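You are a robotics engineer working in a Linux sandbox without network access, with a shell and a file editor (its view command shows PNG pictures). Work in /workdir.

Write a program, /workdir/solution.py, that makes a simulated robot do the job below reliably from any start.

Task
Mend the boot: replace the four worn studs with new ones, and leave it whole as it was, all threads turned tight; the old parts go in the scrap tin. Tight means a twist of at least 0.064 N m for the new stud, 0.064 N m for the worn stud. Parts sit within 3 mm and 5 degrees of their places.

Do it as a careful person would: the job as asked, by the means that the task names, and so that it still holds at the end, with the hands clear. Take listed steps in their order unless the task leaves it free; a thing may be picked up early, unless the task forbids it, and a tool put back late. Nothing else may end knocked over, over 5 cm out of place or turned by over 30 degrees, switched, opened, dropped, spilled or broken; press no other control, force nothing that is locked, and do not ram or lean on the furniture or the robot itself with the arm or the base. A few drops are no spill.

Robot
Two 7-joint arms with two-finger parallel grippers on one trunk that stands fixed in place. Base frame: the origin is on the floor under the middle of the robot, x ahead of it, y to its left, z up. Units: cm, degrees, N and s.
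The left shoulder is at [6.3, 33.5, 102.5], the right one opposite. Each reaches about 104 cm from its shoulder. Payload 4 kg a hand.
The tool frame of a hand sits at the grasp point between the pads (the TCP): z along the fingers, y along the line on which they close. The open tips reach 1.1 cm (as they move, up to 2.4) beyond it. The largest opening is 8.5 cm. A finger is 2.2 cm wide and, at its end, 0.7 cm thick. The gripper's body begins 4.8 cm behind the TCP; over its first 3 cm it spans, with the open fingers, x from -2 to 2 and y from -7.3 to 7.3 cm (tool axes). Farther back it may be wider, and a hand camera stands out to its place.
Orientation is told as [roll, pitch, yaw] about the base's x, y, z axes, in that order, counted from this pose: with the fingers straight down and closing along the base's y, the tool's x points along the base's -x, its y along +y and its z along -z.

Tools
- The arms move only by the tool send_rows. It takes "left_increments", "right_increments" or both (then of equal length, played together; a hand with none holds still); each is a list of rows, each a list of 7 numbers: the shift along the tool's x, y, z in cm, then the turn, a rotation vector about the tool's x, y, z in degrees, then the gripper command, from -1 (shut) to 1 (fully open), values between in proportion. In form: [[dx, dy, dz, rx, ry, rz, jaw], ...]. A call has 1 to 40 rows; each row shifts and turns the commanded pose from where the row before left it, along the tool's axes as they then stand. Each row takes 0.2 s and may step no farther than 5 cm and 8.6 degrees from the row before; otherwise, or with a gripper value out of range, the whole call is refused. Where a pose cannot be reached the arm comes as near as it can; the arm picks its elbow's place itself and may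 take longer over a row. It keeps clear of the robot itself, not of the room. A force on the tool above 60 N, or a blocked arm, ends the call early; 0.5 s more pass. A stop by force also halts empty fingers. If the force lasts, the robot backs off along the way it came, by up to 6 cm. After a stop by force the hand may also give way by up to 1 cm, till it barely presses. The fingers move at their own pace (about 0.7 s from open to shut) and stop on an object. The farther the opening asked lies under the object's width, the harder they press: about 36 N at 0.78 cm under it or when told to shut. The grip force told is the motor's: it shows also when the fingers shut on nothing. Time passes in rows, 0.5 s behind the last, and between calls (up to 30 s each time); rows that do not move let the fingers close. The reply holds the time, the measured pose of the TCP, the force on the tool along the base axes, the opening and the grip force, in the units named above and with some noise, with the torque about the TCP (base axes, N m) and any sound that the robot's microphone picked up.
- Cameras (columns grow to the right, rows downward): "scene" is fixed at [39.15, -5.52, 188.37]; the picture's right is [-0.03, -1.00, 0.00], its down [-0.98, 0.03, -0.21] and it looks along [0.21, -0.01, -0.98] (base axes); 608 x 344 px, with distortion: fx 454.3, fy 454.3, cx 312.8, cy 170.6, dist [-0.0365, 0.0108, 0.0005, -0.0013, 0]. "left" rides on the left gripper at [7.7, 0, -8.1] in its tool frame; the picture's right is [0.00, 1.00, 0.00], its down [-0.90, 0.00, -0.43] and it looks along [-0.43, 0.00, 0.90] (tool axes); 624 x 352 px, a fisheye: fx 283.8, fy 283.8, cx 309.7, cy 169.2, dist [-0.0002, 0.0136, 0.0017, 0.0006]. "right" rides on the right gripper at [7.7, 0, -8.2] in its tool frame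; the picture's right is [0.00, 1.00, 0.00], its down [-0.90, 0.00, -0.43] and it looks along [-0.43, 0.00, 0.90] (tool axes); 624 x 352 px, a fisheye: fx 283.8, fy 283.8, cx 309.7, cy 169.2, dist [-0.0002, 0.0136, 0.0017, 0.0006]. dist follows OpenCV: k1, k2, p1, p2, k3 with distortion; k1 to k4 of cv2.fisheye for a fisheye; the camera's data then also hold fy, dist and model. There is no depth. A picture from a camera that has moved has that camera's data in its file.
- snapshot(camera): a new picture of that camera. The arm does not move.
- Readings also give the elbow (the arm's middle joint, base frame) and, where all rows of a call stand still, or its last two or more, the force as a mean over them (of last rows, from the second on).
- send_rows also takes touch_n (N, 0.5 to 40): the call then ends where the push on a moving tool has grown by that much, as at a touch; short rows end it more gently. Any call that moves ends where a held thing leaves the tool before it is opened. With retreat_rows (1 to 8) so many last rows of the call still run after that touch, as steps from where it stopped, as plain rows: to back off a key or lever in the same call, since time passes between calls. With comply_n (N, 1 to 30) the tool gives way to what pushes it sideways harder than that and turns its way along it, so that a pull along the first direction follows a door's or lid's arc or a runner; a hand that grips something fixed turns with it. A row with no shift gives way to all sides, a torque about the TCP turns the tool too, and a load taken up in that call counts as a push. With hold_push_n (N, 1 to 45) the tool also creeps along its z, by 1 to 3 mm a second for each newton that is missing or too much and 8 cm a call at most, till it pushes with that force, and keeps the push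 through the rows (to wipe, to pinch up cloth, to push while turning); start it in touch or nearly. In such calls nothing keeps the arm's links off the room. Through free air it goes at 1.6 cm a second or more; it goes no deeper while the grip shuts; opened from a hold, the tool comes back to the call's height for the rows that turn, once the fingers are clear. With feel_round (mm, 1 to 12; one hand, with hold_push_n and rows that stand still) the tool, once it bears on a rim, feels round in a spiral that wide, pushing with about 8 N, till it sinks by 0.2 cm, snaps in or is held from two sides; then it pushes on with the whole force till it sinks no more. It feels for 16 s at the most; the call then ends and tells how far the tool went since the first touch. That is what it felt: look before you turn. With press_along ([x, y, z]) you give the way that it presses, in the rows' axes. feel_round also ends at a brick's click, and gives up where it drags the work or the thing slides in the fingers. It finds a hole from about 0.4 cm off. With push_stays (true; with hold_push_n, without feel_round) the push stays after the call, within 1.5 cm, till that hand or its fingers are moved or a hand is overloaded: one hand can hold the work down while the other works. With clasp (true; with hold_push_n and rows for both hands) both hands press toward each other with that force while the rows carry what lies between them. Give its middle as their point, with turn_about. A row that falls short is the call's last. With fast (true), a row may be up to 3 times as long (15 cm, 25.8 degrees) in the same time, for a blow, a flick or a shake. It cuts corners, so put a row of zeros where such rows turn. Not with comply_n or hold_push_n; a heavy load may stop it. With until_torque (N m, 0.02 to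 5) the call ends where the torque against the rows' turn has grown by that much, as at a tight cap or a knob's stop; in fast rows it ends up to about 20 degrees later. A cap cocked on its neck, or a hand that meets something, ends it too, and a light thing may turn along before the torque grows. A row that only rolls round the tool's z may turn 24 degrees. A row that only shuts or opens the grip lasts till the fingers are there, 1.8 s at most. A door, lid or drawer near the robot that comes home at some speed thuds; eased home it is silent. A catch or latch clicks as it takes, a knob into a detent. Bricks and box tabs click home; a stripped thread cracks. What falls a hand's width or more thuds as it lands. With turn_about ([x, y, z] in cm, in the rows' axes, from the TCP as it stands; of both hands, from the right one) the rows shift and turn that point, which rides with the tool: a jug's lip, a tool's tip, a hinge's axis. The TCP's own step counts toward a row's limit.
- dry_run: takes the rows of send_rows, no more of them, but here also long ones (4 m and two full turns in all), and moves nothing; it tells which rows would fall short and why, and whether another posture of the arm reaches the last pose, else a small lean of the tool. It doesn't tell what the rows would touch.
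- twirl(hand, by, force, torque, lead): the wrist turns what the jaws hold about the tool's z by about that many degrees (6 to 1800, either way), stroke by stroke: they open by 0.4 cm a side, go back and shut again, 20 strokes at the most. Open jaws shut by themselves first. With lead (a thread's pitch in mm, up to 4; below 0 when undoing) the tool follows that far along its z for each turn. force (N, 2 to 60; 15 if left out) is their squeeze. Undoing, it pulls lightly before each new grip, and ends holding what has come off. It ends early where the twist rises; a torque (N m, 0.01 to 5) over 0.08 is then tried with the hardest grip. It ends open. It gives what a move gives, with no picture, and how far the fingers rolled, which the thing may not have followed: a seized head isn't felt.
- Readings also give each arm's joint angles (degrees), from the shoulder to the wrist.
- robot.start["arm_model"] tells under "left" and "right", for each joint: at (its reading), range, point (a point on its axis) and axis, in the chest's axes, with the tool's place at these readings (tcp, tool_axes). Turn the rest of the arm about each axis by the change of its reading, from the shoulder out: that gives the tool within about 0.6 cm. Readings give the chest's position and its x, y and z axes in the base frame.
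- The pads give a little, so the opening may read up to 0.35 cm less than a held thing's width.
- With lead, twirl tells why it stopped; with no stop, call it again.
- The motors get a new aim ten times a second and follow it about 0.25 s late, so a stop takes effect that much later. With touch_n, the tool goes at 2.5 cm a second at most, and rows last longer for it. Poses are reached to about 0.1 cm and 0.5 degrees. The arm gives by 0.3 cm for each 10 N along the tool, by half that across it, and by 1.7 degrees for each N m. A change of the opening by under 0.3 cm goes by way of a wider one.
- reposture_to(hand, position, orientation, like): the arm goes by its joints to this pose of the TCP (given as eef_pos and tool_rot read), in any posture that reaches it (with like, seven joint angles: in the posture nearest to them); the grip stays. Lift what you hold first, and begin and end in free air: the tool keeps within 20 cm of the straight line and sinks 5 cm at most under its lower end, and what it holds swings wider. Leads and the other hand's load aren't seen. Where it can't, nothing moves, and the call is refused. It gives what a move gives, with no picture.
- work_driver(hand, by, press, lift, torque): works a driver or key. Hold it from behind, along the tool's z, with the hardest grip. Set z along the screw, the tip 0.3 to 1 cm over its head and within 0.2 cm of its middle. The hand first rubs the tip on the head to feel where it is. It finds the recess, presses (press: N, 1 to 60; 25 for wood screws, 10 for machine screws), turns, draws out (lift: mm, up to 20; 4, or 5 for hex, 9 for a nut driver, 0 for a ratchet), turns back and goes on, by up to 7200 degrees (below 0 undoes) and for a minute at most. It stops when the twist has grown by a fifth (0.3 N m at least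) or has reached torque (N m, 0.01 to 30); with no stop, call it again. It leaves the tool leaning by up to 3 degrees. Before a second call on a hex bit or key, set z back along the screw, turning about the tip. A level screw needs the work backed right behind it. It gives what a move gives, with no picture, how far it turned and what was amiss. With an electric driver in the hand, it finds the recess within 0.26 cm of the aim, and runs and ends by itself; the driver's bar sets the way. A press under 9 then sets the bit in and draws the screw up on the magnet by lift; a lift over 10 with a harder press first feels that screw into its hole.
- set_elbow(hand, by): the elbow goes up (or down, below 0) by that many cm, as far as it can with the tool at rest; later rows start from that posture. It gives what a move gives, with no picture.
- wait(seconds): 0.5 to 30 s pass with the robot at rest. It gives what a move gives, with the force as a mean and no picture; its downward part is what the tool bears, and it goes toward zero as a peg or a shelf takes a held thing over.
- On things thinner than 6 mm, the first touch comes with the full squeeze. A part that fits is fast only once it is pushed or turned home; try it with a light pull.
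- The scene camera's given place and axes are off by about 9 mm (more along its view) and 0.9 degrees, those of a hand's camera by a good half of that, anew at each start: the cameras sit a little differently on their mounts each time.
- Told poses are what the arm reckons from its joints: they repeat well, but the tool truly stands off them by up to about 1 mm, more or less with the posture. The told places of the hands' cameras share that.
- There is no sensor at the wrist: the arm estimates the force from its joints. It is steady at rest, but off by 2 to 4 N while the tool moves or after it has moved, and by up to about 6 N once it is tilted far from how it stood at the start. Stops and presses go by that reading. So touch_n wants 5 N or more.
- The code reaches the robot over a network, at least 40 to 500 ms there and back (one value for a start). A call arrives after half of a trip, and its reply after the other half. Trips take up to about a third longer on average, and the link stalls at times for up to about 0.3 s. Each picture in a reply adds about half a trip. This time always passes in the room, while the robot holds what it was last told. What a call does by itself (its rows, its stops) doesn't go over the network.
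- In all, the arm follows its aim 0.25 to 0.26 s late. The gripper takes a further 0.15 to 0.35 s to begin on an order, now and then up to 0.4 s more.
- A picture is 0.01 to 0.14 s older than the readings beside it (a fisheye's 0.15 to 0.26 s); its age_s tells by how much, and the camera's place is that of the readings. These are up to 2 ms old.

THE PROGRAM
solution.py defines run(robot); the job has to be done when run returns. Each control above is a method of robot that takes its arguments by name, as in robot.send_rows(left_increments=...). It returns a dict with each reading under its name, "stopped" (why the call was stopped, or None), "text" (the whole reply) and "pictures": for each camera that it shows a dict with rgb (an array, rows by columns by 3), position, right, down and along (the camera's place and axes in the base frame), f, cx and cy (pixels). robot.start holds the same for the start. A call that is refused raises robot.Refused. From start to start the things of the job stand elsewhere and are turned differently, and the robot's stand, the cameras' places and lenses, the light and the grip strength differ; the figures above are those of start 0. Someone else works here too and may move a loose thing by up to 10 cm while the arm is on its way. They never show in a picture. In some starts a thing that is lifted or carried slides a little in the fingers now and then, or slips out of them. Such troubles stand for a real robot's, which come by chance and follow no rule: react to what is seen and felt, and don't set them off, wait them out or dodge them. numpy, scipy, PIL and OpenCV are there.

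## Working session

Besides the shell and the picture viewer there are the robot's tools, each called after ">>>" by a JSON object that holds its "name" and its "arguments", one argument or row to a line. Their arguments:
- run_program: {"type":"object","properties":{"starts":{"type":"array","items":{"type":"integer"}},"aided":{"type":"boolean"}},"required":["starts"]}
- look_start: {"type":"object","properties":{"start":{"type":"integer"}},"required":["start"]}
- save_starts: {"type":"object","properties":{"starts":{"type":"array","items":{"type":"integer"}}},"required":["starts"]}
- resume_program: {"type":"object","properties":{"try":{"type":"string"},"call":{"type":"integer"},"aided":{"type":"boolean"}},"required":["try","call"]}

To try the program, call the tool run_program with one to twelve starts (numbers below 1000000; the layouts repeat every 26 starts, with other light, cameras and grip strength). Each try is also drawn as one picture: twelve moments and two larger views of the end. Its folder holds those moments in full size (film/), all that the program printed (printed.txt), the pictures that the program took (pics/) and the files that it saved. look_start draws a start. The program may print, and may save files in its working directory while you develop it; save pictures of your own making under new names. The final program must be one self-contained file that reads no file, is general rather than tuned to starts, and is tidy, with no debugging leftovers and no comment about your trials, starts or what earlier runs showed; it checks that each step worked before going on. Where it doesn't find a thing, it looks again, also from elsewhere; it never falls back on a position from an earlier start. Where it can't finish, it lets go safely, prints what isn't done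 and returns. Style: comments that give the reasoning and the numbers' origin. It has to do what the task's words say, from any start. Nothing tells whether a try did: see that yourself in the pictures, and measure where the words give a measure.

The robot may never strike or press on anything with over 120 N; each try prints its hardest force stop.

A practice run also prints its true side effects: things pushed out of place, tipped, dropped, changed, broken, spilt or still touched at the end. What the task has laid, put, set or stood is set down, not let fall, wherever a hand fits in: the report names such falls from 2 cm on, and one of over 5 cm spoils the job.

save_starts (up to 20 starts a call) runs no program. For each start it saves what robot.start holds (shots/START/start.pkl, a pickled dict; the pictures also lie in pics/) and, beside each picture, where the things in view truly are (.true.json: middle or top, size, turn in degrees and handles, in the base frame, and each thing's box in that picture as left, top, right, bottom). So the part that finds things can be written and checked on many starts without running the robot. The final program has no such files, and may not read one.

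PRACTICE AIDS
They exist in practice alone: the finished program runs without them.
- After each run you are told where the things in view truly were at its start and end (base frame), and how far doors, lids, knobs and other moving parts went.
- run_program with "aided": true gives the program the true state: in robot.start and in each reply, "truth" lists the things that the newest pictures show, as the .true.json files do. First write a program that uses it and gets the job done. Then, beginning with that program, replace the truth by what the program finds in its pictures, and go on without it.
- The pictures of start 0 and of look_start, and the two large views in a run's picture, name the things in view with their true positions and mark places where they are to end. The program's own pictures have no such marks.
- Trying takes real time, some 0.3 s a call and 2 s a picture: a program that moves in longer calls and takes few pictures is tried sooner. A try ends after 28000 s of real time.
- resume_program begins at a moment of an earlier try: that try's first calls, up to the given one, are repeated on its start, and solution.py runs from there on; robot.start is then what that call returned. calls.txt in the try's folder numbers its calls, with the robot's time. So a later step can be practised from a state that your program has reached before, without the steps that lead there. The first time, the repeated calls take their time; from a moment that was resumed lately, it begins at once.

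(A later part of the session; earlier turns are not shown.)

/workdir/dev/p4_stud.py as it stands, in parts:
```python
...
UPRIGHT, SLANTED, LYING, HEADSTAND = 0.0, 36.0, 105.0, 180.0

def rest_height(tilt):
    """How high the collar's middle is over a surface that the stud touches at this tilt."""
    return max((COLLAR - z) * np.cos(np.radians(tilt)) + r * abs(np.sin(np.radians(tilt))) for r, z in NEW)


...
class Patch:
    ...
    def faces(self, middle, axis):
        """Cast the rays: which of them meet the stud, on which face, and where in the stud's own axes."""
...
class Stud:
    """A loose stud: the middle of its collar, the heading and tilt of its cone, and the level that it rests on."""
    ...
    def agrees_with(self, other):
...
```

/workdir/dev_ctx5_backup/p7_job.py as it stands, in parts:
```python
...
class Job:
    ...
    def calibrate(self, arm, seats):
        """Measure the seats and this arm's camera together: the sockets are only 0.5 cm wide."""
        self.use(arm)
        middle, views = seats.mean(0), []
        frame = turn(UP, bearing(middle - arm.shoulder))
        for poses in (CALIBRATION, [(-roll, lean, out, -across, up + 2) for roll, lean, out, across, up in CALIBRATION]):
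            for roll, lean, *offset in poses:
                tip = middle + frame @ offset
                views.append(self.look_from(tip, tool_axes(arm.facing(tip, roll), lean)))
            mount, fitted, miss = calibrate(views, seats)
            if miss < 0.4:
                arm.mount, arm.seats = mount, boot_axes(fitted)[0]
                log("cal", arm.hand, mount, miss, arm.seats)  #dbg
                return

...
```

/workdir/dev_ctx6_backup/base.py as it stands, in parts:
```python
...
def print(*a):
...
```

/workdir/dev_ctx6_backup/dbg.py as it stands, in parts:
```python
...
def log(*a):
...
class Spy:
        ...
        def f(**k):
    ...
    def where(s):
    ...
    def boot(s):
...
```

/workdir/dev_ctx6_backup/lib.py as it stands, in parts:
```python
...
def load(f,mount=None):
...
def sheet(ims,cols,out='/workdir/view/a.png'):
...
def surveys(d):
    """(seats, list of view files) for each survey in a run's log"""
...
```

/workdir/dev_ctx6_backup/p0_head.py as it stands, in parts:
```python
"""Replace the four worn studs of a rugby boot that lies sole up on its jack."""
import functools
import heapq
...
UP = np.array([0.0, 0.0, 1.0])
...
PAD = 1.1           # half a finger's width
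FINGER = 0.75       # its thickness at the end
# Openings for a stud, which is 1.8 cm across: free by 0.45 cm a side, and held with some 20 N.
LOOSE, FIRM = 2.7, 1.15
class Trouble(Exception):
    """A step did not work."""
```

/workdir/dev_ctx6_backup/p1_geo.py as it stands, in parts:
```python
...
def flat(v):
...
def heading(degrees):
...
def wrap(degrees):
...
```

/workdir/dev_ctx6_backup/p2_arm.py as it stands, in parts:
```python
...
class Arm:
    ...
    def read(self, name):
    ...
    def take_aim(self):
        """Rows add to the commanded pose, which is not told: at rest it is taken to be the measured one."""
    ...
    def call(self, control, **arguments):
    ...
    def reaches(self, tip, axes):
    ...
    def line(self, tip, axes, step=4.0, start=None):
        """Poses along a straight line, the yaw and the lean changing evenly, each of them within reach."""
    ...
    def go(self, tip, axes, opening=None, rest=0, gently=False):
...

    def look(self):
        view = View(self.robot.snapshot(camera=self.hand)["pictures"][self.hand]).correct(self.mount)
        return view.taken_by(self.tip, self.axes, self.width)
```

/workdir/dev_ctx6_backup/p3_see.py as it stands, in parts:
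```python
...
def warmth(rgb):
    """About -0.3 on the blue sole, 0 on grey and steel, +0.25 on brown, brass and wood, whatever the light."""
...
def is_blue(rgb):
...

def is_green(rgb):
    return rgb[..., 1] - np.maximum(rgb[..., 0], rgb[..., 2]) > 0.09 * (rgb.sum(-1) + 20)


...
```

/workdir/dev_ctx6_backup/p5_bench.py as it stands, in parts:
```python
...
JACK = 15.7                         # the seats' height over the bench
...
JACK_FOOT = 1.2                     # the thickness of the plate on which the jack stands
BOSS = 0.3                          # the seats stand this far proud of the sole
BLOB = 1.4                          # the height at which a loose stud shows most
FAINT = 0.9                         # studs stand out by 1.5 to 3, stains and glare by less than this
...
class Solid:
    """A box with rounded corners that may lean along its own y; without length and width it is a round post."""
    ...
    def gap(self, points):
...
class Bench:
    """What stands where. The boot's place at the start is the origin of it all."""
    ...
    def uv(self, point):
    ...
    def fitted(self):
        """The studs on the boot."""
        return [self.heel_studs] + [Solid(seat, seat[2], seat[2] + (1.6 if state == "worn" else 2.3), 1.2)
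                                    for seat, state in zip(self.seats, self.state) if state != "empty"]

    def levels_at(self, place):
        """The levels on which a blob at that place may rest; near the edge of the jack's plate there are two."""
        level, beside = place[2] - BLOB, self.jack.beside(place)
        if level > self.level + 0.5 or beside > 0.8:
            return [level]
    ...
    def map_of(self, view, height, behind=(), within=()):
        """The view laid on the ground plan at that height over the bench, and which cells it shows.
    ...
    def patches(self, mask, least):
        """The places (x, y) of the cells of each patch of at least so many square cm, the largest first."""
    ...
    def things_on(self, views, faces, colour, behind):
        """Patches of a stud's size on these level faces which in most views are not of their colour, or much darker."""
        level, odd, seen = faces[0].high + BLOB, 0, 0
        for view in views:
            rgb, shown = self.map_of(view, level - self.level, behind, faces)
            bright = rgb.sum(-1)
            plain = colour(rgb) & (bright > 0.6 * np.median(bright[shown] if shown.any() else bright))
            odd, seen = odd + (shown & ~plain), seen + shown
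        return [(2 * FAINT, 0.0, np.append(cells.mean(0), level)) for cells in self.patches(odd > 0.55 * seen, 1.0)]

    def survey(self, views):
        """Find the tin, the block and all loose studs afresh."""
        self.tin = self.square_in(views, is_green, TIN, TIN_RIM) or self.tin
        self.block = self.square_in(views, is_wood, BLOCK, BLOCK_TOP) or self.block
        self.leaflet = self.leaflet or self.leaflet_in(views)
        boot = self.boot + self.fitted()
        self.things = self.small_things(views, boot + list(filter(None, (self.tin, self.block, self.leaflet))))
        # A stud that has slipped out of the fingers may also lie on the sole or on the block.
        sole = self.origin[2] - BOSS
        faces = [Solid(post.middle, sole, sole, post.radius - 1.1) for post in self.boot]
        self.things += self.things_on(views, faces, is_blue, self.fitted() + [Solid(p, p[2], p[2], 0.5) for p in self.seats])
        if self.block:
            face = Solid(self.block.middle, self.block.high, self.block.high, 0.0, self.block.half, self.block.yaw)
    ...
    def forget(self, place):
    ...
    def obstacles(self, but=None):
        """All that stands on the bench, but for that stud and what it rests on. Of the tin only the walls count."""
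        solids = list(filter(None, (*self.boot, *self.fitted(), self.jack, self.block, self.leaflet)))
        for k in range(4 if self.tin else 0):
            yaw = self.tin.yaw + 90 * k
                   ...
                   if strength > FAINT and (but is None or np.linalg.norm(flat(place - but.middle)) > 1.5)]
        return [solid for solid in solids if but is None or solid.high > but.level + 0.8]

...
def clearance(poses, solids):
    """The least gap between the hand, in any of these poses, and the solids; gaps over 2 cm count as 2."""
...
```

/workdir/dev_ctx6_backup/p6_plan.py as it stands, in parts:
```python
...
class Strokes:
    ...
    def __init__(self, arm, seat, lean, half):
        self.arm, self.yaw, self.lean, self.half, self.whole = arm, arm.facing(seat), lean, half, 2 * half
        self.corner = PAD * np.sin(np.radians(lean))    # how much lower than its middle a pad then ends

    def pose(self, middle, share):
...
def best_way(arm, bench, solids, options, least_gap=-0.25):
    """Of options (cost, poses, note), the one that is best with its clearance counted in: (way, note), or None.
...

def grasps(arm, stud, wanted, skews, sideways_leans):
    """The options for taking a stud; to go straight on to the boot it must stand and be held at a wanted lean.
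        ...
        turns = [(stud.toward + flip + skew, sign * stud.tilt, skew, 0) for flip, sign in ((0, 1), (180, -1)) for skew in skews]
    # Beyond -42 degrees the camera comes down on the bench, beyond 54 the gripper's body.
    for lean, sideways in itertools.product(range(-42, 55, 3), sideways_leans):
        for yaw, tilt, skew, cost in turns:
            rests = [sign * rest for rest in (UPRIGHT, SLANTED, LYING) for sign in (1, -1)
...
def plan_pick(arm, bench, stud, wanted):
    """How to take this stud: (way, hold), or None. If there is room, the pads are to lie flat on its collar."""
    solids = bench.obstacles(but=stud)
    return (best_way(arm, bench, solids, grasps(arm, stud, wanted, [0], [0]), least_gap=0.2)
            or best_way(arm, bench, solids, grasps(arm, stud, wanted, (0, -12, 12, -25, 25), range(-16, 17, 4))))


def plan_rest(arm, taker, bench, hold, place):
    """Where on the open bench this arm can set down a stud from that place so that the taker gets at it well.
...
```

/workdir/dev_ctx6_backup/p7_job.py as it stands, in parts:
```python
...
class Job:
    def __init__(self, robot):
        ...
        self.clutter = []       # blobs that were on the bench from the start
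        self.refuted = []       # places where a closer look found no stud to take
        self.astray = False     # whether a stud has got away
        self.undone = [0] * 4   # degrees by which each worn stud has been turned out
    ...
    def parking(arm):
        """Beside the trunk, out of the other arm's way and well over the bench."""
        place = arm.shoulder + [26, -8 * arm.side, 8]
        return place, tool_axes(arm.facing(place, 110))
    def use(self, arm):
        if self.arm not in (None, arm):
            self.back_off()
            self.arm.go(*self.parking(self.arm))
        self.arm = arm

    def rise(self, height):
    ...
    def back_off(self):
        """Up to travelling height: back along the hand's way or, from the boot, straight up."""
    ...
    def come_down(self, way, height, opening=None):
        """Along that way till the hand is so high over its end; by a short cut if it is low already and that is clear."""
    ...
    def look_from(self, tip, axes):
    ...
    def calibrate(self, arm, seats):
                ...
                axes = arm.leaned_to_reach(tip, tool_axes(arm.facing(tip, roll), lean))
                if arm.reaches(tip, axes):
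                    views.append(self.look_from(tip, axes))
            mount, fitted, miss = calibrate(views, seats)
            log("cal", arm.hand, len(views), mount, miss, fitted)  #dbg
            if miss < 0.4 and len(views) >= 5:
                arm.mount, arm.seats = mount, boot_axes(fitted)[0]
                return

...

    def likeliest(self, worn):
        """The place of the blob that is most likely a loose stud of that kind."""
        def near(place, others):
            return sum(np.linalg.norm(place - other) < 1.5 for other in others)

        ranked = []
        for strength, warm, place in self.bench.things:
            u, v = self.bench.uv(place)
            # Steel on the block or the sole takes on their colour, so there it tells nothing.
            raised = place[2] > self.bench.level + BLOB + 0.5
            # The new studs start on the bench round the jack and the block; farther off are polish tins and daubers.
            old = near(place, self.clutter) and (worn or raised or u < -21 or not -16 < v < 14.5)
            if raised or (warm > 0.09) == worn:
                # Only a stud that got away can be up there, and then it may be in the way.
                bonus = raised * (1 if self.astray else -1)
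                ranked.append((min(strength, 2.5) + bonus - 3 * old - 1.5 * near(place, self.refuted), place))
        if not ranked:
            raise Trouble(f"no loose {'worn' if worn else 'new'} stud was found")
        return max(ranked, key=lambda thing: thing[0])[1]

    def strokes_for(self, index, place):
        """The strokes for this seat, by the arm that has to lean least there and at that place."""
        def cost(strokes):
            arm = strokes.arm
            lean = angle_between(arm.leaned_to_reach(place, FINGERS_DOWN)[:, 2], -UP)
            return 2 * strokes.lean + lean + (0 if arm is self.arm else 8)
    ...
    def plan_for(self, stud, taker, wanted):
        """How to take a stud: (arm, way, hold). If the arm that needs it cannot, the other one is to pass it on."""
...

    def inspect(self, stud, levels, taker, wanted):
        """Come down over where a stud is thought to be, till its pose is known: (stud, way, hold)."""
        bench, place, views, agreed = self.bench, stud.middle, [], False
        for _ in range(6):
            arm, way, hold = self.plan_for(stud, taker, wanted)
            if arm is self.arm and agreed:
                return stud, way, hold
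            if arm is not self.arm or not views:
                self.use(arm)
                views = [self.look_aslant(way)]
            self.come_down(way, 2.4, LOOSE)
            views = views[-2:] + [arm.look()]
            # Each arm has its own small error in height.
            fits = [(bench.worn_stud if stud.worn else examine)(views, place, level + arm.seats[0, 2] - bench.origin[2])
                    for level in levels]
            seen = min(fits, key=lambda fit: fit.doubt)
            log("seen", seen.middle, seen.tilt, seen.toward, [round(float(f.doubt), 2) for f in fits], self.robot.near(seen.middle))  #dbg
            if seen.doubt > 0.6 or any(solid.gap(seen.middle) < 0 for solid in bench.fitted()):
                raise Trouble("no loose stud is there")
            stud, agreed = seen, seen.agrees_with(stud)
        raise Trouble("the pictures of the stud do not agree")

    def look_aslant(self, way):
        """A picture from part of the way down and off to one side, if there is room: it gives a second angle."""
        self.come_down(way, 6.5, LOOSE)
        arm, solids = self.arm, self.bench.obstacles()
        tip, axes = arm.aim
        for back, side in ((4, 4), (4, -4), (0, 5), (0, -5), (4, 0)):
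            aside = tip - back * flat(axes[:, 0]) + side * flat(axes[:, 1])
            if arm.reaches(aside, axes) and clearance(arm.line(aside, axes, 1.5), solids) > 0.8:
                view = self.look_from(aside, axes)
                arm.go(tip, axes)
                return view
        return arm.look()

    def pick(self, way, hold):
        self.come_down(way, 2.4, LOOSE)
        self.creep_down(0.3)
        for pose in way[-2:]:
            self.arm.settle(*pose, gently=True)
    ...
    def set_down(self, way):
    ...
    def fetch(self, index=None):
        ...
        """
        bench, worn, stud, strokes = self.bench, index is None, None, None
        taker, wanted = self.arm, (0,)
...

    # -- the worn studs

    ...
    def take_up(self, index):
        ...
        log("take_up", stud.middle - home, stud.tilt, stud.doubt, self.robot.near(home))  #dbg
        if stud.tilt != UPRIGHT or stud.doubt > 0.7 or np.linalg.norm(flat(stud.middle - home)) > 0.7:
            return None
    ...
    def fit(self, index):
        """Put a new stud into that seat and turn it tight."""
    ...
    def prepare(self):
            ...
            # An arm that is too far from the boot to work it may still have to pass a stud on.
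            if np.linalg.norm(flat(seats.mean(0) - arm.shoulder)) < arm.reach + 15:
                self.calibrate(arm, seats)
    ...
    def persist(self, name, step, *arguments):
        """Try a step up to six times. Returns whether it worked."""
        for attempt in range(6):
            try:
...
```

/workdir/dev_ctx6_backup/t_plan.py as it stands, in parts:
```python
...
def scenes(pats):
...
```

View /workdir/runs/015_start59/film.png

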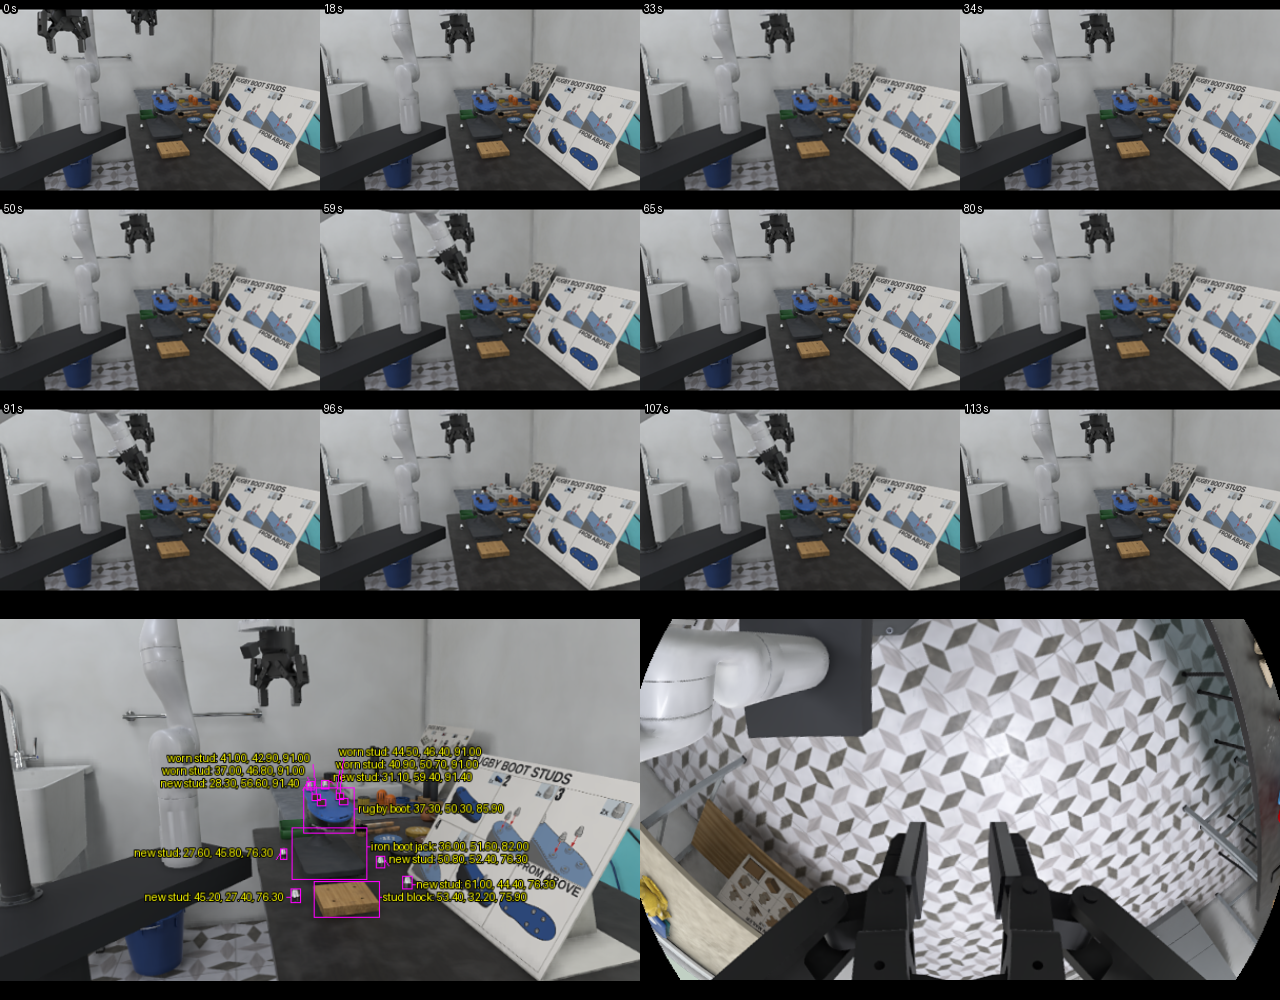

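```bash
cd /workdir
python3 - <<'E'
import glob,re,numpy as np
for d in sorted(glob.glob('runs/015_*')):
    Q=[];
    for l in open(d+'/log.txt'):
        m=re.search(r'w \S+ \S+ \[([-\d, ]+)\]',l)
        if l.startswith('#') and m: Q.append(eval(m[1]))
    Q=np.array(Q); print(d[-7:],'q3',np.percentile(np.abs(Q[:,2]),[50,90,100]),'q1',Q[:,0].min(),Q[:,0].max(),'q2',Q[:,1].min())
E
python3 - <<'E'
from PIL import Image
import glob
fs=[sorted(glob.glob(f'/workdir/runs/015_start{s}/film/*'))[3] for s in (29,63,32,43)]
ims=[Image.open(f).convert('RGB') for f in fs]; w,h=ims[0].size
o=Image.new('RGB',(2*w,2*h))
for i,m in enumerate(ims): o.paste(m,(i%2*w,i//2*h))
o.save('/workdir/view/a.png'); print(o.size)
E
```

```text
start29 q3 [31. 60. 68.] q1 -48 42 q2 -6
start30 q3 [ 19.  57. 130.] q1 -64 175 q2 -77
start32 q3 [33. 59. 73.] q1 -33 53 q2 -6
start35 q3 [51. 66. 76.] q1 -33 52 q2 -6
start40 q3 [59. 72. 82.] q1 -42 61 q2 -6
start42 q3 [27.5 57.  66. ] q1 -18 57 q2 -8
start43 q3 [32. 58. 68.] q1 -27 45 q2 -6
start54 q3 [16.5 51.  62. ] q1 -53 64 q2 -6
start59 q3 [ 5. 32. 33.] q1 -17 56 q2 -6
start63 q3 [43. 63. 88.] q1 -23 90 q2 -23
start75 q3 [38. 59. 74.] q1 -15 60 q2 -9
start88 q3 [35. 59. 78.] q1 -16 68 q2 -9
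(1280, 800)
```

View /workdir/view/a.png

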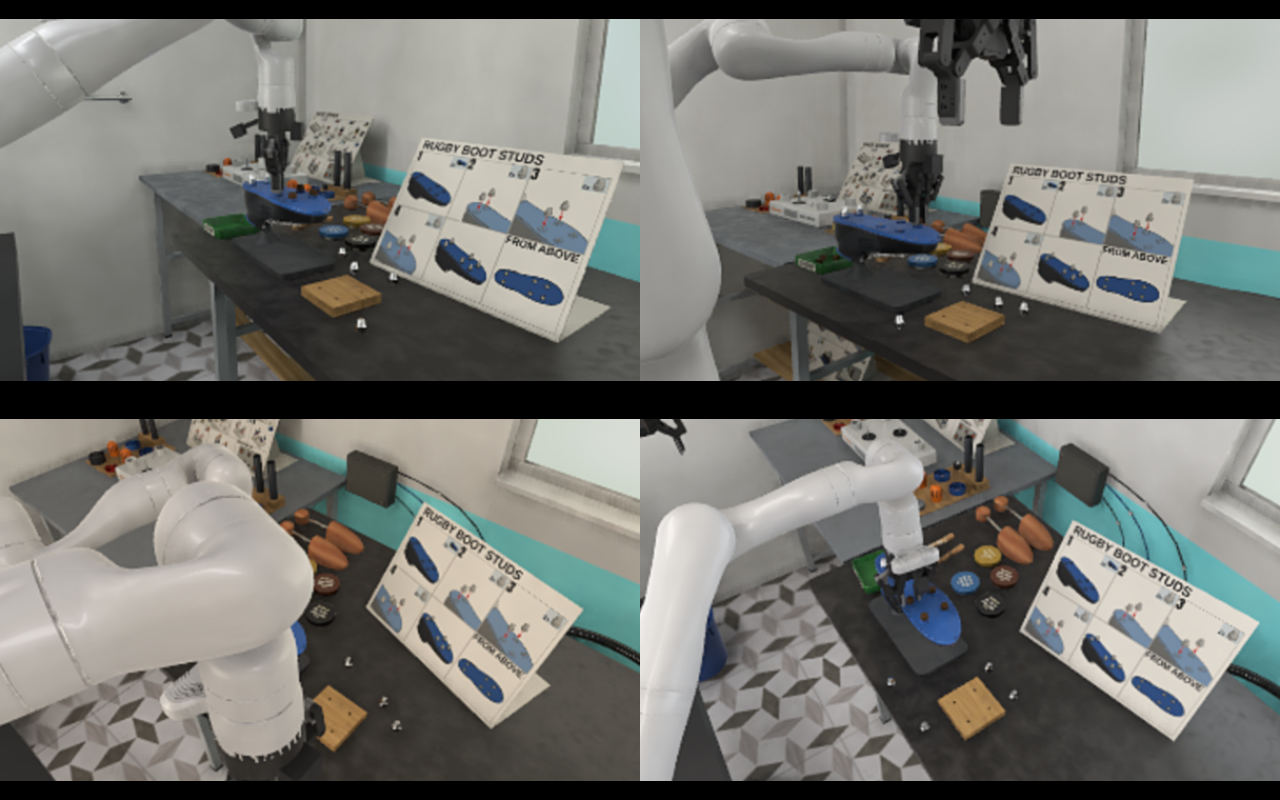

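```bash
cd /workdir && python3 - <<'E'
import re
def sub(f,a,b,n=1):
    s=open(f).read(); assert s.count(a)>=1,(f,a[:60]); open(f,'w').write(s.replace(a,b) if n==0 else s.replace(a,b,n))
B='dev/p5_bench.py'
sub(B,'''BOSS = 0.3                          # the seats stand this far proud of the sole
''','''BOSS = 0.55                         # the seats stand this far proud of the sole
SOLE = [-18, -12, 2, 8], [0.75, BOSS, BOSS, 1.1]    # which falls away to heel and toe: u, and depth under the seats
''')
sub(B,'''        """The studs on the boot."""
        return [self.heel_studs] + [Solid(seat, seat[2], seat[2] + (1.6 if state == "worn" else 2.3), 1.2)
                                    for seat, state in zip(self.seats, self.state) if state != "empty"]

    def levels_at(self, place):
        """The levels on which a blob at that place may rest; near the edge of the jack's plate there are two."""
        level, beside = place[2] - BLOB, self.jack.beside(place)
''','''        """The bosses on the sole, with the studs that are in them."""
        heights = {"empty": 0.0, "worn": 1.6, "loose": 2.3, "tight": 2.3}
        return [self.heel_studs] + [Solid(seat, seat[2] - BOSS, seat[2] + heights[state], 1.2)
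                                    for seat, state in zip(self.seats, self.state)]

    def on_boot(self, point):
        return point[2] > self.level + JACK / 2

    def levels_at(self, place):
        """The levels on which a blob at that place may rest; near the edge of the jack's plate there are two."""
        if self.on_boot(place):
            return [self.origin[2] - np.interp(self.uv(place)[0], *SOLE)]
        level, beside = place[2] - BLOB, self.jack.beside(place)
''')
sub(B,'''        level, odd, seen = faces[0].high + BLOB, 0, 0
        for view in views:
            rgb, shown = self.map_of(view, level - self.level, behind, faces)
            bright = rgb.sum(-1)
            plain = colour(rgb) & (bright > 0.6 * np.median(bright[shown] if shown.any() else bright))
            odd, seen = odd + (shown & ~plain), seen + shown
        return [(2 * FAINT, 0.0, np.append(cells.mean(0), level)) for cells in self.patches(odd > 0.55 * seen, 1.0)]
''','''        def morphed(mask, how, size):
            disc = cv2.getStructuringElement(cv2.MORPH_ELLIPSE, [2 * int(size / 2 / self.CELL) + 1] * 2)
            return cv2.morphologyEx(mask.astype(np.uint8), how, disc) > 0

        level, odd, seen = faces[0].high + BLOB, 0, 0
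        for view in views:
            rgb, shown = self.map_of(view, level - self.level, behind, faces)
            bright = rgb.sum(-1)
            plain = colour(rgb) & (bright > 0.5 * np.median(bright[shown] if shown.any() else bright))
            # Only holes and notches in the colour count; anything else may lie beyond the face's edge.
            shown &= morphed(plain, cv2.MORPH_CLOSE, 3.5)
            odd, seen = odd + (shown & ~plain), seen + shown
        # The stitches round the sole and the holes in the block are narrower than a stud.
        found = self.patches(morphed(odd > 0.45 * seen, cv2.MORPH_OPEN, 0.9), 1.0)
        return [(2 * FAINT, 0.0, np.append(cells.mean(0), level)) for cells in found]
''')
sub(B,'''        faces = [Solid(post.middle, sole, sole, post.radius - 1.1) for post in self.boot]
        self.things += self.things_on(views, faces, is_blue, self.fitted() + [Solid(p, p[2], p[2], 0.5) for p in self.seats])
''','''        faces = [Solid(post.middle, sole, sole, post.radius - 0.5) for post in self.boot]
        self.things += self.things_on(views, faces, is_blue, self.fitted())
''')
sub(B,'''        solids = list(filter(None, (*self.boot, *self.fitted(), self.jack, self.block, self.leaflet)))
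''','''        solids = list(filter(None, (*self.fitted(), self.jack, self.block, self.leaflet)))
        if not (but and self.on_boot(but.middle)):
            solids += self.boot
''')
sub(B,"solid.high > but.level + 0.8]","solid.high > but.level + 0.4]")

P='dev/p6_plan.py'
sub(P,'''        self.corner = PAD * np.sin(np.radians(lean))    # how much lower than its middle a pad then ends
''','''        self.corner = PAD / 2 * np.sin(np.radians(lean))    # how much lower than its middle a pad then is at the boss's rim
''')
sub(P,'''def grasps(arm, stud, wanted, skews, sideways_leans):''','''def grasps(arm, stud, wanted, leans, skews=(0,), sideways_leans=(0,)):''')
sub(P,'''    # Beyond -42 degrees the camera comes down on the bench, beyond 54 the gripper's body.
    for lean, sideways in itertools.product(range(-42, 55, 3), sideways_leans):
''','''    for lean, sideways in itertools.product(leans, sideways_leans):
''')
sub(P,'''    return (best_way(arm, bench, solids, grasps(arm, stud, wanted, [0], [0]), least_gap=0.2)
            or best_way(arm, bench, solids, grasps(arm, stud, wanted, (0, -12, 12, -25, 25), range(-16, 17, 4))))
''','''    # Beyond -42 degrees the camera comes down on the bench, beyond 54 the gripper's body. The sole is not as flat.
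    leans = range(-15, 16, 3) if bench.on_boot(stud.middle) else range(-42, 55, 3)
    return (best_way(arm, bench, solids, grasps(arm, stud, wanted, leans), least_gap=0.2)
            or best_way(arm, bench, solids, grasps(arm, stud, wanted, leans, (0, -12, 12, -25, 25), range(-16, 17, 4))))
''')

A='dev/p2_arm.py'
sub(A,'''    def look(self):''','''    def raise_elbow(self):
        """The elbow wanders sideways while the wrist rolls to and fro; all plans reckon with it being up."""
        if abs(self.read("joint angles")[2]) > 40:
            self.call("set_elbow", hand=self.hand, by=30)
            self.take_aim()

    def look(self):''')
sub('dev/p0_head.py','''# Openings for''','''CAMERA = np.array([7.7, 0.0, -10.5])    # its place from between the fingertips, in tool axes
# Openings for''')

J='dev/p7_job.py'
sub(J,'''        self.refuted = []       # places where a closer look found no stud to take
''','''        self.tried = []         # places where a stud has been looked for already
''')
sub(J,"place = arm.shoulder + [26, -8 * arm.side, 8]","place = arm.shoulder + [12, -25 * arm.side, 10]")
sub(J,'''        self.back_off()
        bench, views = self.bench, []
''','''        self.back_off()
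        self.arm.raise_elbow()
        bench, views = self.bench, []
''')
s=open(J).read()
a=s.index('    def likeliest('); b=s.index('    def strokes_for(')
s=s[:a]+'''    def likeliest(self, worn):
        """The place of the blob that is most likely a loose stud of that kind."""
        def near(place, others):
            return sum(np.linalg.norm(place - other) < 1.5 for other in others)

        ranked = []
        for strength, warm, place in self.bench.things:
            u, v = self.bench.uv(place)
            raised = place[2] > self.bench.level + BLOB + 0.5
            # The new studs start on the bench round the jack and the block; farther off are polish tins and daubers.
            outside = u < -21 or not -16 < v < 14.5
            odds = min(strength, 2.5) * (0.5 if outside else 1) * 0.6 ** near(place, self.tried)
            if (worn or raised or outside) and near(place, self.clutter):
                odds *= 0.1
            if raised:
                # Only a stud that got away can be up there, and then it may be in the way.
                odds *= 1.5 if self.astray else 0.5
            # Steel on the block or the sole takes on their colour, so there it tells nothing.
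            if raised or (warm > 0.09) == worn:
                ranked.append((odds, place))
        if not ranked:
            raise Trouble(f"no loose {'worn' if worn else 'new'} stud was found")
        return max(ranked, key=lambda thing: thing[0])[1]

'''+s[b:]
a=s.index('    def inspect('); b=s.index('    def pick(')
s=s[:a]+'''    def inspect(self, stud, levels, taker, wanted):
        """Come down over where a stud is thought to be, till its pose is known: (stud, way, hold)."""
        bench, aslant, close, agreed = self.bench, [], [], False
        for _ in range(5):
            arm, way, hold = self.plan_for(stud, taker, wanted)
            if arm is self.arm and agreed:
                return stud, way, hold
            if arm is not self.arm or not close:
                self.use(arm)
                aslant, close = self.look_aslant(way, stud), []
            self.come_down(way, 2.4, LOOSE)
            close = close[-1:] + [arm.look()]
            # Each arm has its own small error in height.
            fits = [(bench.worn_stud if stud.worn else examine)(aslant + close, stud.middle, level + arm.seats[0, 2] - bench.origin[2])
                    for level in levels]
            seen = min(fits, key=lambda fit: fit.doubt)
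            log("seen", seen.middle, seen.tilt, seen.toward, [round(float(f.doubt), 2) for f in fits], self.robot.near(seen.middle), len(aslant), [(int(x[3]), round(float(d), 2)) for d, x in getattr(seen, "fits", [])])  #dbg
            if seen.doubt > DOUBT or any(solid.gap(seen.middle) < 0 for solid in bench.fitted()):
                raise Trouble("no loose stud is there")
            stud, agreed = seen, seen.agrees_with(stud)
        raise Trouble("the pictures of the stud do not agree")

    def look_aslant(self, way, stud):
        """Pictures from part of the way down and off to either side: from one side alone, poses look too much alike."""
        self.come_down(way, 6.5, LOOSE)
        arm, solids, others, views = self.arm, self.bench.obstacles(), self.bench.obstacles(but=stud), []
        tip, axes = arm.aim
        for side in (1, -1):
            for back, out in ((6, 9), (7, 5), (3, 4), (0, 5), (4 + side * 3, 0)):
                aside = tip - back * flat(axes[:, 0]) + side * out * flat(axes[:, 1])
                sight = np.linspace(aside + axes @ CAMERA, stud.middle, 16)[:-2]
                if (arm.reaches(aside, axes) and clearance(arm.line(aside, axes, 1.5), solids) > 0.8
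                        and min(solid.gap(sight).min() for solid in others) > 0.2):
                    views.append(self.look_from(aside, axes))
                    arm.go(tip, axes)
                    break
        return views or [self.look_from(tip, axes)]

'''+s[b:]
a=s.index('        bench, worn, stud, strokes = self.bench'); b=s.index('    # -- the worn studs')
s=s[:a]+'''        bench, worn = self.bench, index is None
        self.survey()
        place = self.likeliest(worn)
        self.tried.append(place)
        levels = bench.levels_at(place)
        stud = Stud(place, levels[0], worn=worn)
        strokes = None if worn else self.strokes_for(index, place)
        taker, wanted = (self.arm, (0,)) if worn else (strokes.arm, (strokes.lean,))
        for _ in range(8):
            stud, way, hold = self.inspect(stud, levels, taker, wanted)
            log("pick", self.arm.hand, bench.uv(stud.middle), hold.tilt, hold.sideways, hold.depth, hold.rest, hold.ready, clearance(way, bench.obstacles(stud)))  #dbg
            bench.forget(stud.middle)
            rest = hold.ready or plan_rest(self.arm, taker, bench, hold, stud.middle)
            if not rest:
                raise Trouble("there is no room to set the stud down")
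            self.pick(way, hold)
            if hold.ready:
                return strokes
            self.set_down(rest[0])
            log("rested", bench.uv(rest[1].middle))  #dbg
            stud, levels = rest[1], [bench.level]
            stud.worn = worn
            bench.things.append((2 * FAINT, 0.0, flat(stud.middle) + (bench.level + BLOB) * UP))
        raise Trouble("the stud does not stay standing")

'''+s[b:]
open(J,'w').write(s)
sub(J,'''        """Try a step up to six times. Returns whether it worked."""
        for attempt in range(6):''','''        """Try a step, which goes on from where it has got, up to ten times. Returns whether it worked."""
        for attempt in range(10):''')
sub(J,"< arm.reach + 15:","< arm.reach + 10:")
sub(J,'''                if arm.reaches(tip, axes):
                    views.append(self.look_from(tip, axes))
            mount,''','''                if arm.reaches(tip, axes):
                    # The arm may stop short to keep clear of the robot; the other poses will do.
                    with contextlib.suppress(Trouble):
                        views.append(self.look_from(tip, axes))
            if len(views) < 5:
                continue
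            mount,''')
sub(J,"if miss < 0.4 and len(views) >= 5:","if miss < 0.4:")
sub(J,'''                views.append(self.look_from(tip, axes))
        bench.survey(views)''','''                with contextlib.suppress(Trouble):
                    views.append(self.look_from(tip, axes))
        bench.survey(views)''')
sub(J,"if stud.tilt != UPRIGHT or stud.doubt > 0.7 or","if stud.tilt != UPRIGHT or stud.doubt > DOUBT or")
sub('dev/p0_head.py',"import functools","import contextlib\nimport functools")
sub('dev/p4_stud.py','''

def rest_height''','''DOUBT = 0.5         # a stud's true pose leaves 0.05 to 0.4 of its pictures unexplained, edges and stains mostly more


def rest_height''')
E
cat > dev/t_raised.py <<'E'
import os; os.environ['OMP_NUM_THREADS']=os.environ['OPENBLAS_NUM_THREADS']='1'
exec(open('/workdir/dev/lib.py').read()); cv2.setNumThreads(1)
from multiprocessing import Pool
def one(d):
    s=''
    S=surveys(d)
    for k,(seats,F) in enumerate(S[:10]):
        B=Bench(seats); V=[load(f) for f in F]
        T={(x['name'],tuple(x['centre'])):x for v in V for x in v.truth if 'centre' in x}
        for i,seat in enumerate(B.seats):
            n=[n for (n,p),x in T.items() if n.endswith('stud') and np.linalg.norm((p-seat)[:2])<.8 and p[2]>88 and x['tilt']<10]
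            B.state[i]='empty' if not n else 'worn' if n[0][0]=='w' else 'tight'
        B.survey(V)
        true=[B.uv(np.array(p)).round().astype(int).tolist() for (n,p),x in T.items() if n.endswith('stud') and p[2]>77 and x['tilt']>10]
        got=[B.uv(p).round().astype(int).tolist()+['S' if p[2]>85 else 'B'] for _,_,p in B.things if p[2]>B.level+2]
        if true or got: s+=f' [{k}] true{true} got{got}'
    return d[-11:]+f' {min(len(S),10)}'+s
for r in Pool(2).imap(one,sorted(glob.glob('runs/01[45]_*'))): print(r,flush=True)
E
time python3 dev/t_raised.py
```

```text
014_start12 2 [0] true[] got[[-10, -2, 'S']] [1] true[] got[[-10, -2, 'S']]
014_start19 2 [0] true[] got[[5, 4, 'S']] [1] true[] got[[5, 4, 'S']]
014_start52 3
014_start55 2 [1] true[] got[[4, 4, 'S']]
014_start60 4
014_start62 1
014_start65 2 [1] true[] got[[6, 3, 'S']]
014_start77 2
015_start29 9
015_start30 10 [5] true[[6, -3]] got[[6, -3, 'S']] [6] true[[6, -3]] got[[6, -2, 'S']] [7] true[[7, -3]] got[[7, -2, 'S']] [8] true[[6, -2]] got[[7, -2, 'S']] [9] true[[6, -2]] got[[7, -2, 'S']]
015_start32 6 [1] true[] got[[5, 3, 'S']] [2] true[] got[[5, 3, 'S']] [3] true[] got[[5, 3, 'S']] [4] true[] got[[5, 3, 'S']] [5] true[] got[[5, 3, 'S']]
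015_start35 8 [0] true[] got[[-14, 0, 'S'], [6, -2, 'S'], [-11, -3, 'S']] [1] true[] got[[-11, -3, 'S'], [-7, -3, 'S'], [-2, -4, 'S'], [-13, 0, 'S']] [2] true[] got[[-11, -2, 'S'], [6, -2, 'S']] [3] true[] got[[-11, -2, 'S']] [4] true[] got[[5, 3, 'S'], [6, -2, 'S']] [5] true[] got[[-8, -3, 'S'], [-11, -2, 'S'], [6, -2, 'S']] [6] true[] got[[5, 3, 'S'], [-7, -3, 'S']] [7] true[] got[[6, -2, 'S'], [-7, -3, 'S'], [-11, -2, 'S']]
015_start40 5 [0] true[] got[[6, 3, 'S']] [1] true[] got[[5, 3, 'S']] [2] true[] got[[5, 3, 'S']] [3] true[] got[[5, 3, 'S']] [4] true[] got[[5, 3, 'S']]
015_start42 5 [0] true[] got[[6, -2, 'S'], [5, 3, 'S']] [1] true[] got[[7, -2, 'S']] [2] true[] got[[5, -2, 'S']] [3] true[] got[[5, -2, 'S']] [4] true[] got[[5, -2, 'S']]
015_start43 5 [1] true[] got[[5, 3, 'S']] [2] true[] got[[5, 3, 'S']] [3] true[] got[[5, 3, 'S']] [4] true[] got[[5, 3, 'S']]
015_start54 10 [0] true[] got[[6, 3, 'S']]
015_start59 0
015_start63 10 [6] true[] got[[5, 3, 'S']] [7] true[] got[[5, 3, 'S']] [8] true[] got[[4, 4, 'S']] [9] true[] got[[5, 3, 'S']]
015_start75 5
015_start88 8 [3] true[[-4, 0]] got[[-4, 1, 'S']]
real	1m55.475s
user	3m26.336s
sys	0m10.721s
```

```bash
cd /workdir && cat > dev/t_sole.py <<'E'
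exec(open('/workdir/dev/lib.py').read())
ims=[]
for d,k in (('015_start35',0),('015_start32',1),('015_start42',1)):
    seats,F=surveys('runs/'+d)[k]; B=Bench(seats); V=[load(f) for f in F]
    u=B.ground@B.axes[:,0]-B.origin@B.axes[:,0]; v=B.ground@B.axes[:,1]-B.origin@B.axes[:,1]
    cs=np.flatnonzero((u[0]>-22)&(u[0]<13)); rs=np.flatnonzero(np.abs(v[:,0])<7.5)
    sole=B.origin[2]-BOSS; faces=[Solid(p.middle,sole,sole,p.radius-.5) for p in B.boot]
    for view in V[:8]:
        rgb,shown=B.map_of(view,JACK-BOSS+BLOB,B.fitted(),faces)
        if shown.sum()<300: continue
        bright=rgb.sum(-1); plain=is_blue(rgb)&(bright>.5*np.median(bright[shown]))
        sh=shown&(cv2.morphologyEx(plain.astype(np.uint8),cv2.MORPH_CLOSE,cv2.getStructuringElement(cv2.MORPH_ELLIPSE,[23,23]))>0)
        im=rgb*np.where(shown,1,.4)[...,None]; o=im.copy(); o[sh&~plain]=[255,0,0]
        ims+=[x[rs][:,cs][::-1,:,::-1].astype(np.uint8).copy() for x in (im,o)]
ims=[cv2.resize(i,(280,120)) for i in ims]
sheet(ims,4)
E
python3 dev/t_sole.py
```

```text
(no output)
```

View /workdir/view/a.png

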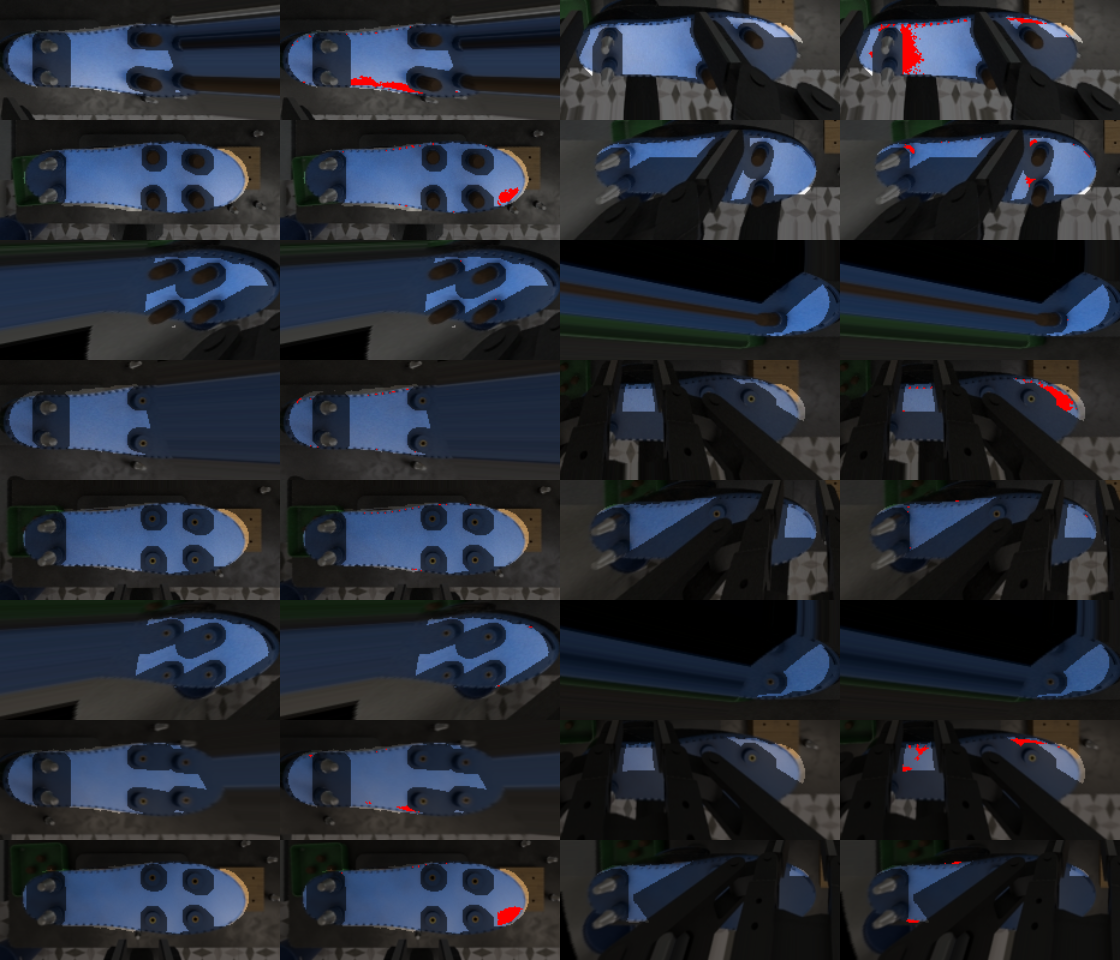

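```bash
cd /workdir && python3 - <<'E'
def sub(f,a,b,n=1):
    s=open(f).read(); assert s.count(a)>=1,(f,a[:60]); open(f,'w').write(s.replace(a,b,n))
sub('dev/p5_bench.py',"self.things_on(views, faces, is_blue, self.fitted())","self.things_on(views, faces, is_bluish, self.fitted())")
sub('dev/p3_see.py','''def is_green(rgb):''','''def is_bluish(rgb):
    """Also the sole where it glares."""
    return warmth(rgb) < -0.06


def is_green(rgb):''')
E
time python3 dev/t_raised.py
```

```text
014_start12 2
014_start19 2
014_start52 3
014_start55 2
014_start60 4
014_start62 1
014_start65 2
014_start77 2
015_start29 9
015_start30 10 [5] true[[6, -3]] got[[6, -3, 'S']] [6] true[[6, -3]] got[[6, -3, 'S']] [7] true[[7, -3]] got[[7, -2, 'S']] [8] true[[6, -2]] got[[7, -2, 'S']] [9] true[[6, -2]] got[[7, -2, 'S']]
015_start32 6
015_start35 8
015_start40 5
015_start42 5
015_start43 5
015_start54 10
015_start59 0
015_start63 10
015_start75 5
015_start88 8 [3] true[[-4, 0]] got[[-4, 1, 'S']]
real	1m52.854s
user	3m21.710s
sys	0m11.735s
```

```bash
cd /workdir && python3 - <<'E'
def sub(f,a,b,n=1):
    s=open(f).read(); assert s.count(a)>=1,(f,a[:60]); open(f,'w').write(s.replace(a,b,n))
B='dev/p5_bench.py'
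sub(B,"self.things_on(views, faces, is_bluish, self.fitted())","self.things_on(views, faces, is_bluish, [s for s in self.fitted() if s.high > self.origin[2] + 1])")
sub(B,'''        """The levels on which a blob at that place may rest; near the edge of the jack's plate there are two."""
        if self.on_boot(place):
            return [self.origin[2] - np.interp(self.uv(place)[0], *SOLE)]
''','''        """The levels on which a blob at that place may rest; near a boss or the edge of the jack's plate there are two."""
        if self.on_boot(place):
            bosses = [seat[2] for seat in self.seats if np.linalg.norm(flat(place - seat)) < 1.5]
            return [self.origin[2] - np.interp(self.uv(place)[0], *SOLE)] + bosses
''')
E
grep -h -B1 -A4 "no loose stud is there" runs/015_start{29,30,54}/log.txt | grep -v '^#' | cut -c1-100 | head -0
python3 - <<'E'
import glob,pickle,numpy as np
# where did the mover put things?
for d in sorted(glob.glob('runs/0*')):
    F=sorted(glob.glob(d+'/v*.pkl'))
    if not d[5:8] in('014','015'): continue
    prev={}
    seen=[]
    for f in F[::2]:
        for t in pickle.load(open(f,'rb')).get('truth',[]):
            if t['name'] in('scrap tin','stud block'):
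                c=np.array(t.get('centre',t.get('top')))
                if t['name'] in prev and np.linalg.norm(c-prev[t['name']])>1: print(d,f[-9:],t['name'],prev[t['name']],c)
                prev[t['name']]=c
E
cat > dev/t_mc.py <<'E'
import os; os.environ['OMP_NUM_THREADS']=os.environ['OPENBLAS_NUM_THREADS']='1'
exec(open('/workdir/dev/t_plan.py').read().split("if __name__")[0]); cv2.setNumThreads(1)
from multiprocessing import Pool
def one(d):
    (d,B,T,arms),=scenes([d[5:]]); rng=np.random.default_rng(int(d.split('start')[1])); out=[]
    arms=[a for a in arms if np.linalg.norm(flat(B.origin-a.shoulder))<a.reach+10]
    B.state=['tight','empty','empty','empty']; things=B.things
    for n,q in T:
        if n!='new stud' or q[2]>80: continue
        for k in range(int(sys.argv[1])):
            while True:
                B.things=things; B.forget(np.array(q)); p=np.array(q)+heading(rng.uniform(0,360))*rng.uniform(4,10); st=Stud(p,B.level,rng.uniform(0,360),LYING)
                if min(s.gap(st.middle) for s in B.obstacles())>.9 and -16<B.uv(p)[1]: break
            t=time.time()
            for a in sorted(arms,key=lambda a:np.linalg.norm(p-a.shoulder)):
                pl=plan_pick(a,B,st,())
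                if pl: break
            out.append((int(d.split('start')[1])%26,*B.uv(p),wrap(st.toward-B.yaw),bool(pl),clearance(pl[0],B.obstacles(st)) if pl else -9,time.time()-t))
    return out
D=[d for d in sorted(glob.glob('runs/015_*')) if '59' not in d]+['runs/014_start12','runs/014_start65']
R=np.array(sum(Pool(2).map(one,D,1),[])); np.save('view/mc.npy',R)
print(len(R),'fail',(R[:,4]==0).sum(),'tight',((R[:,5]<.15)&(R[:,4]>0)).sum(),'time',np.percentile(R[:,6],[50,90,100]))
print(R[R[:,4]==0].round(1))
E
time timeout 570 python3 dev/t_mc.py 3
```

```text
runs/015_start54 v0296.pkl scrap tin [67.7 23.  76.4] [67.8 22.7 75.4]
runs/015_start88 v0297.pkl scrap tin [61.1 27.6 76.4] [61.1 27.7 75.4]
156 fail 16 tight 17 time [ 0.098  4.979 11.387]
[[   3.    -6.7   11.3  -47.4    0.    -9.     2.4]
 [   3.     3.    19.8  -42.4    0.    -9.     1.6]
 [   3.     4.2    9.   105.8    0.    -9.     2.7]
 [   3.     0.9    8.6   44.7    0.    -9.     4.6]
 [   4.    15.3   -8.1  -98.1    0.    -9.     4.5]
 [   6.    23.4   -7.9  148.3    0.    -9.     7.4]
 [   9.    12.3   -3.9  118.7    0.    -9.     6. ]
 [  16.    22.3   -8.2  158.5    0.    -9.     7.8]
 [  16.    15.    14.2  172.     0.    -9.     3.9]
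 [  16.    25.6    7.7   29.9    0.    -9.     5.9]
 [   2.    20.3   -7.8  -24.5    0.    -9.     7.1]
 [   2.    17.3    5.4  141.6    0.    -9.     4.3]
 [   2.     8.1   -0.1 -172.4    0.    -9.     8.4]
 [  23.     4.7    8.1  148.4    0.    -9.     5.7]
 [  10.     8.6    2.1  135.8    0.    -9.     7.3]
 [  12.    25.4   16.    18.1    0.    -9.     3.5]]
real	2m5.510s
user	3m49.340s
sys	0m3.395s
```

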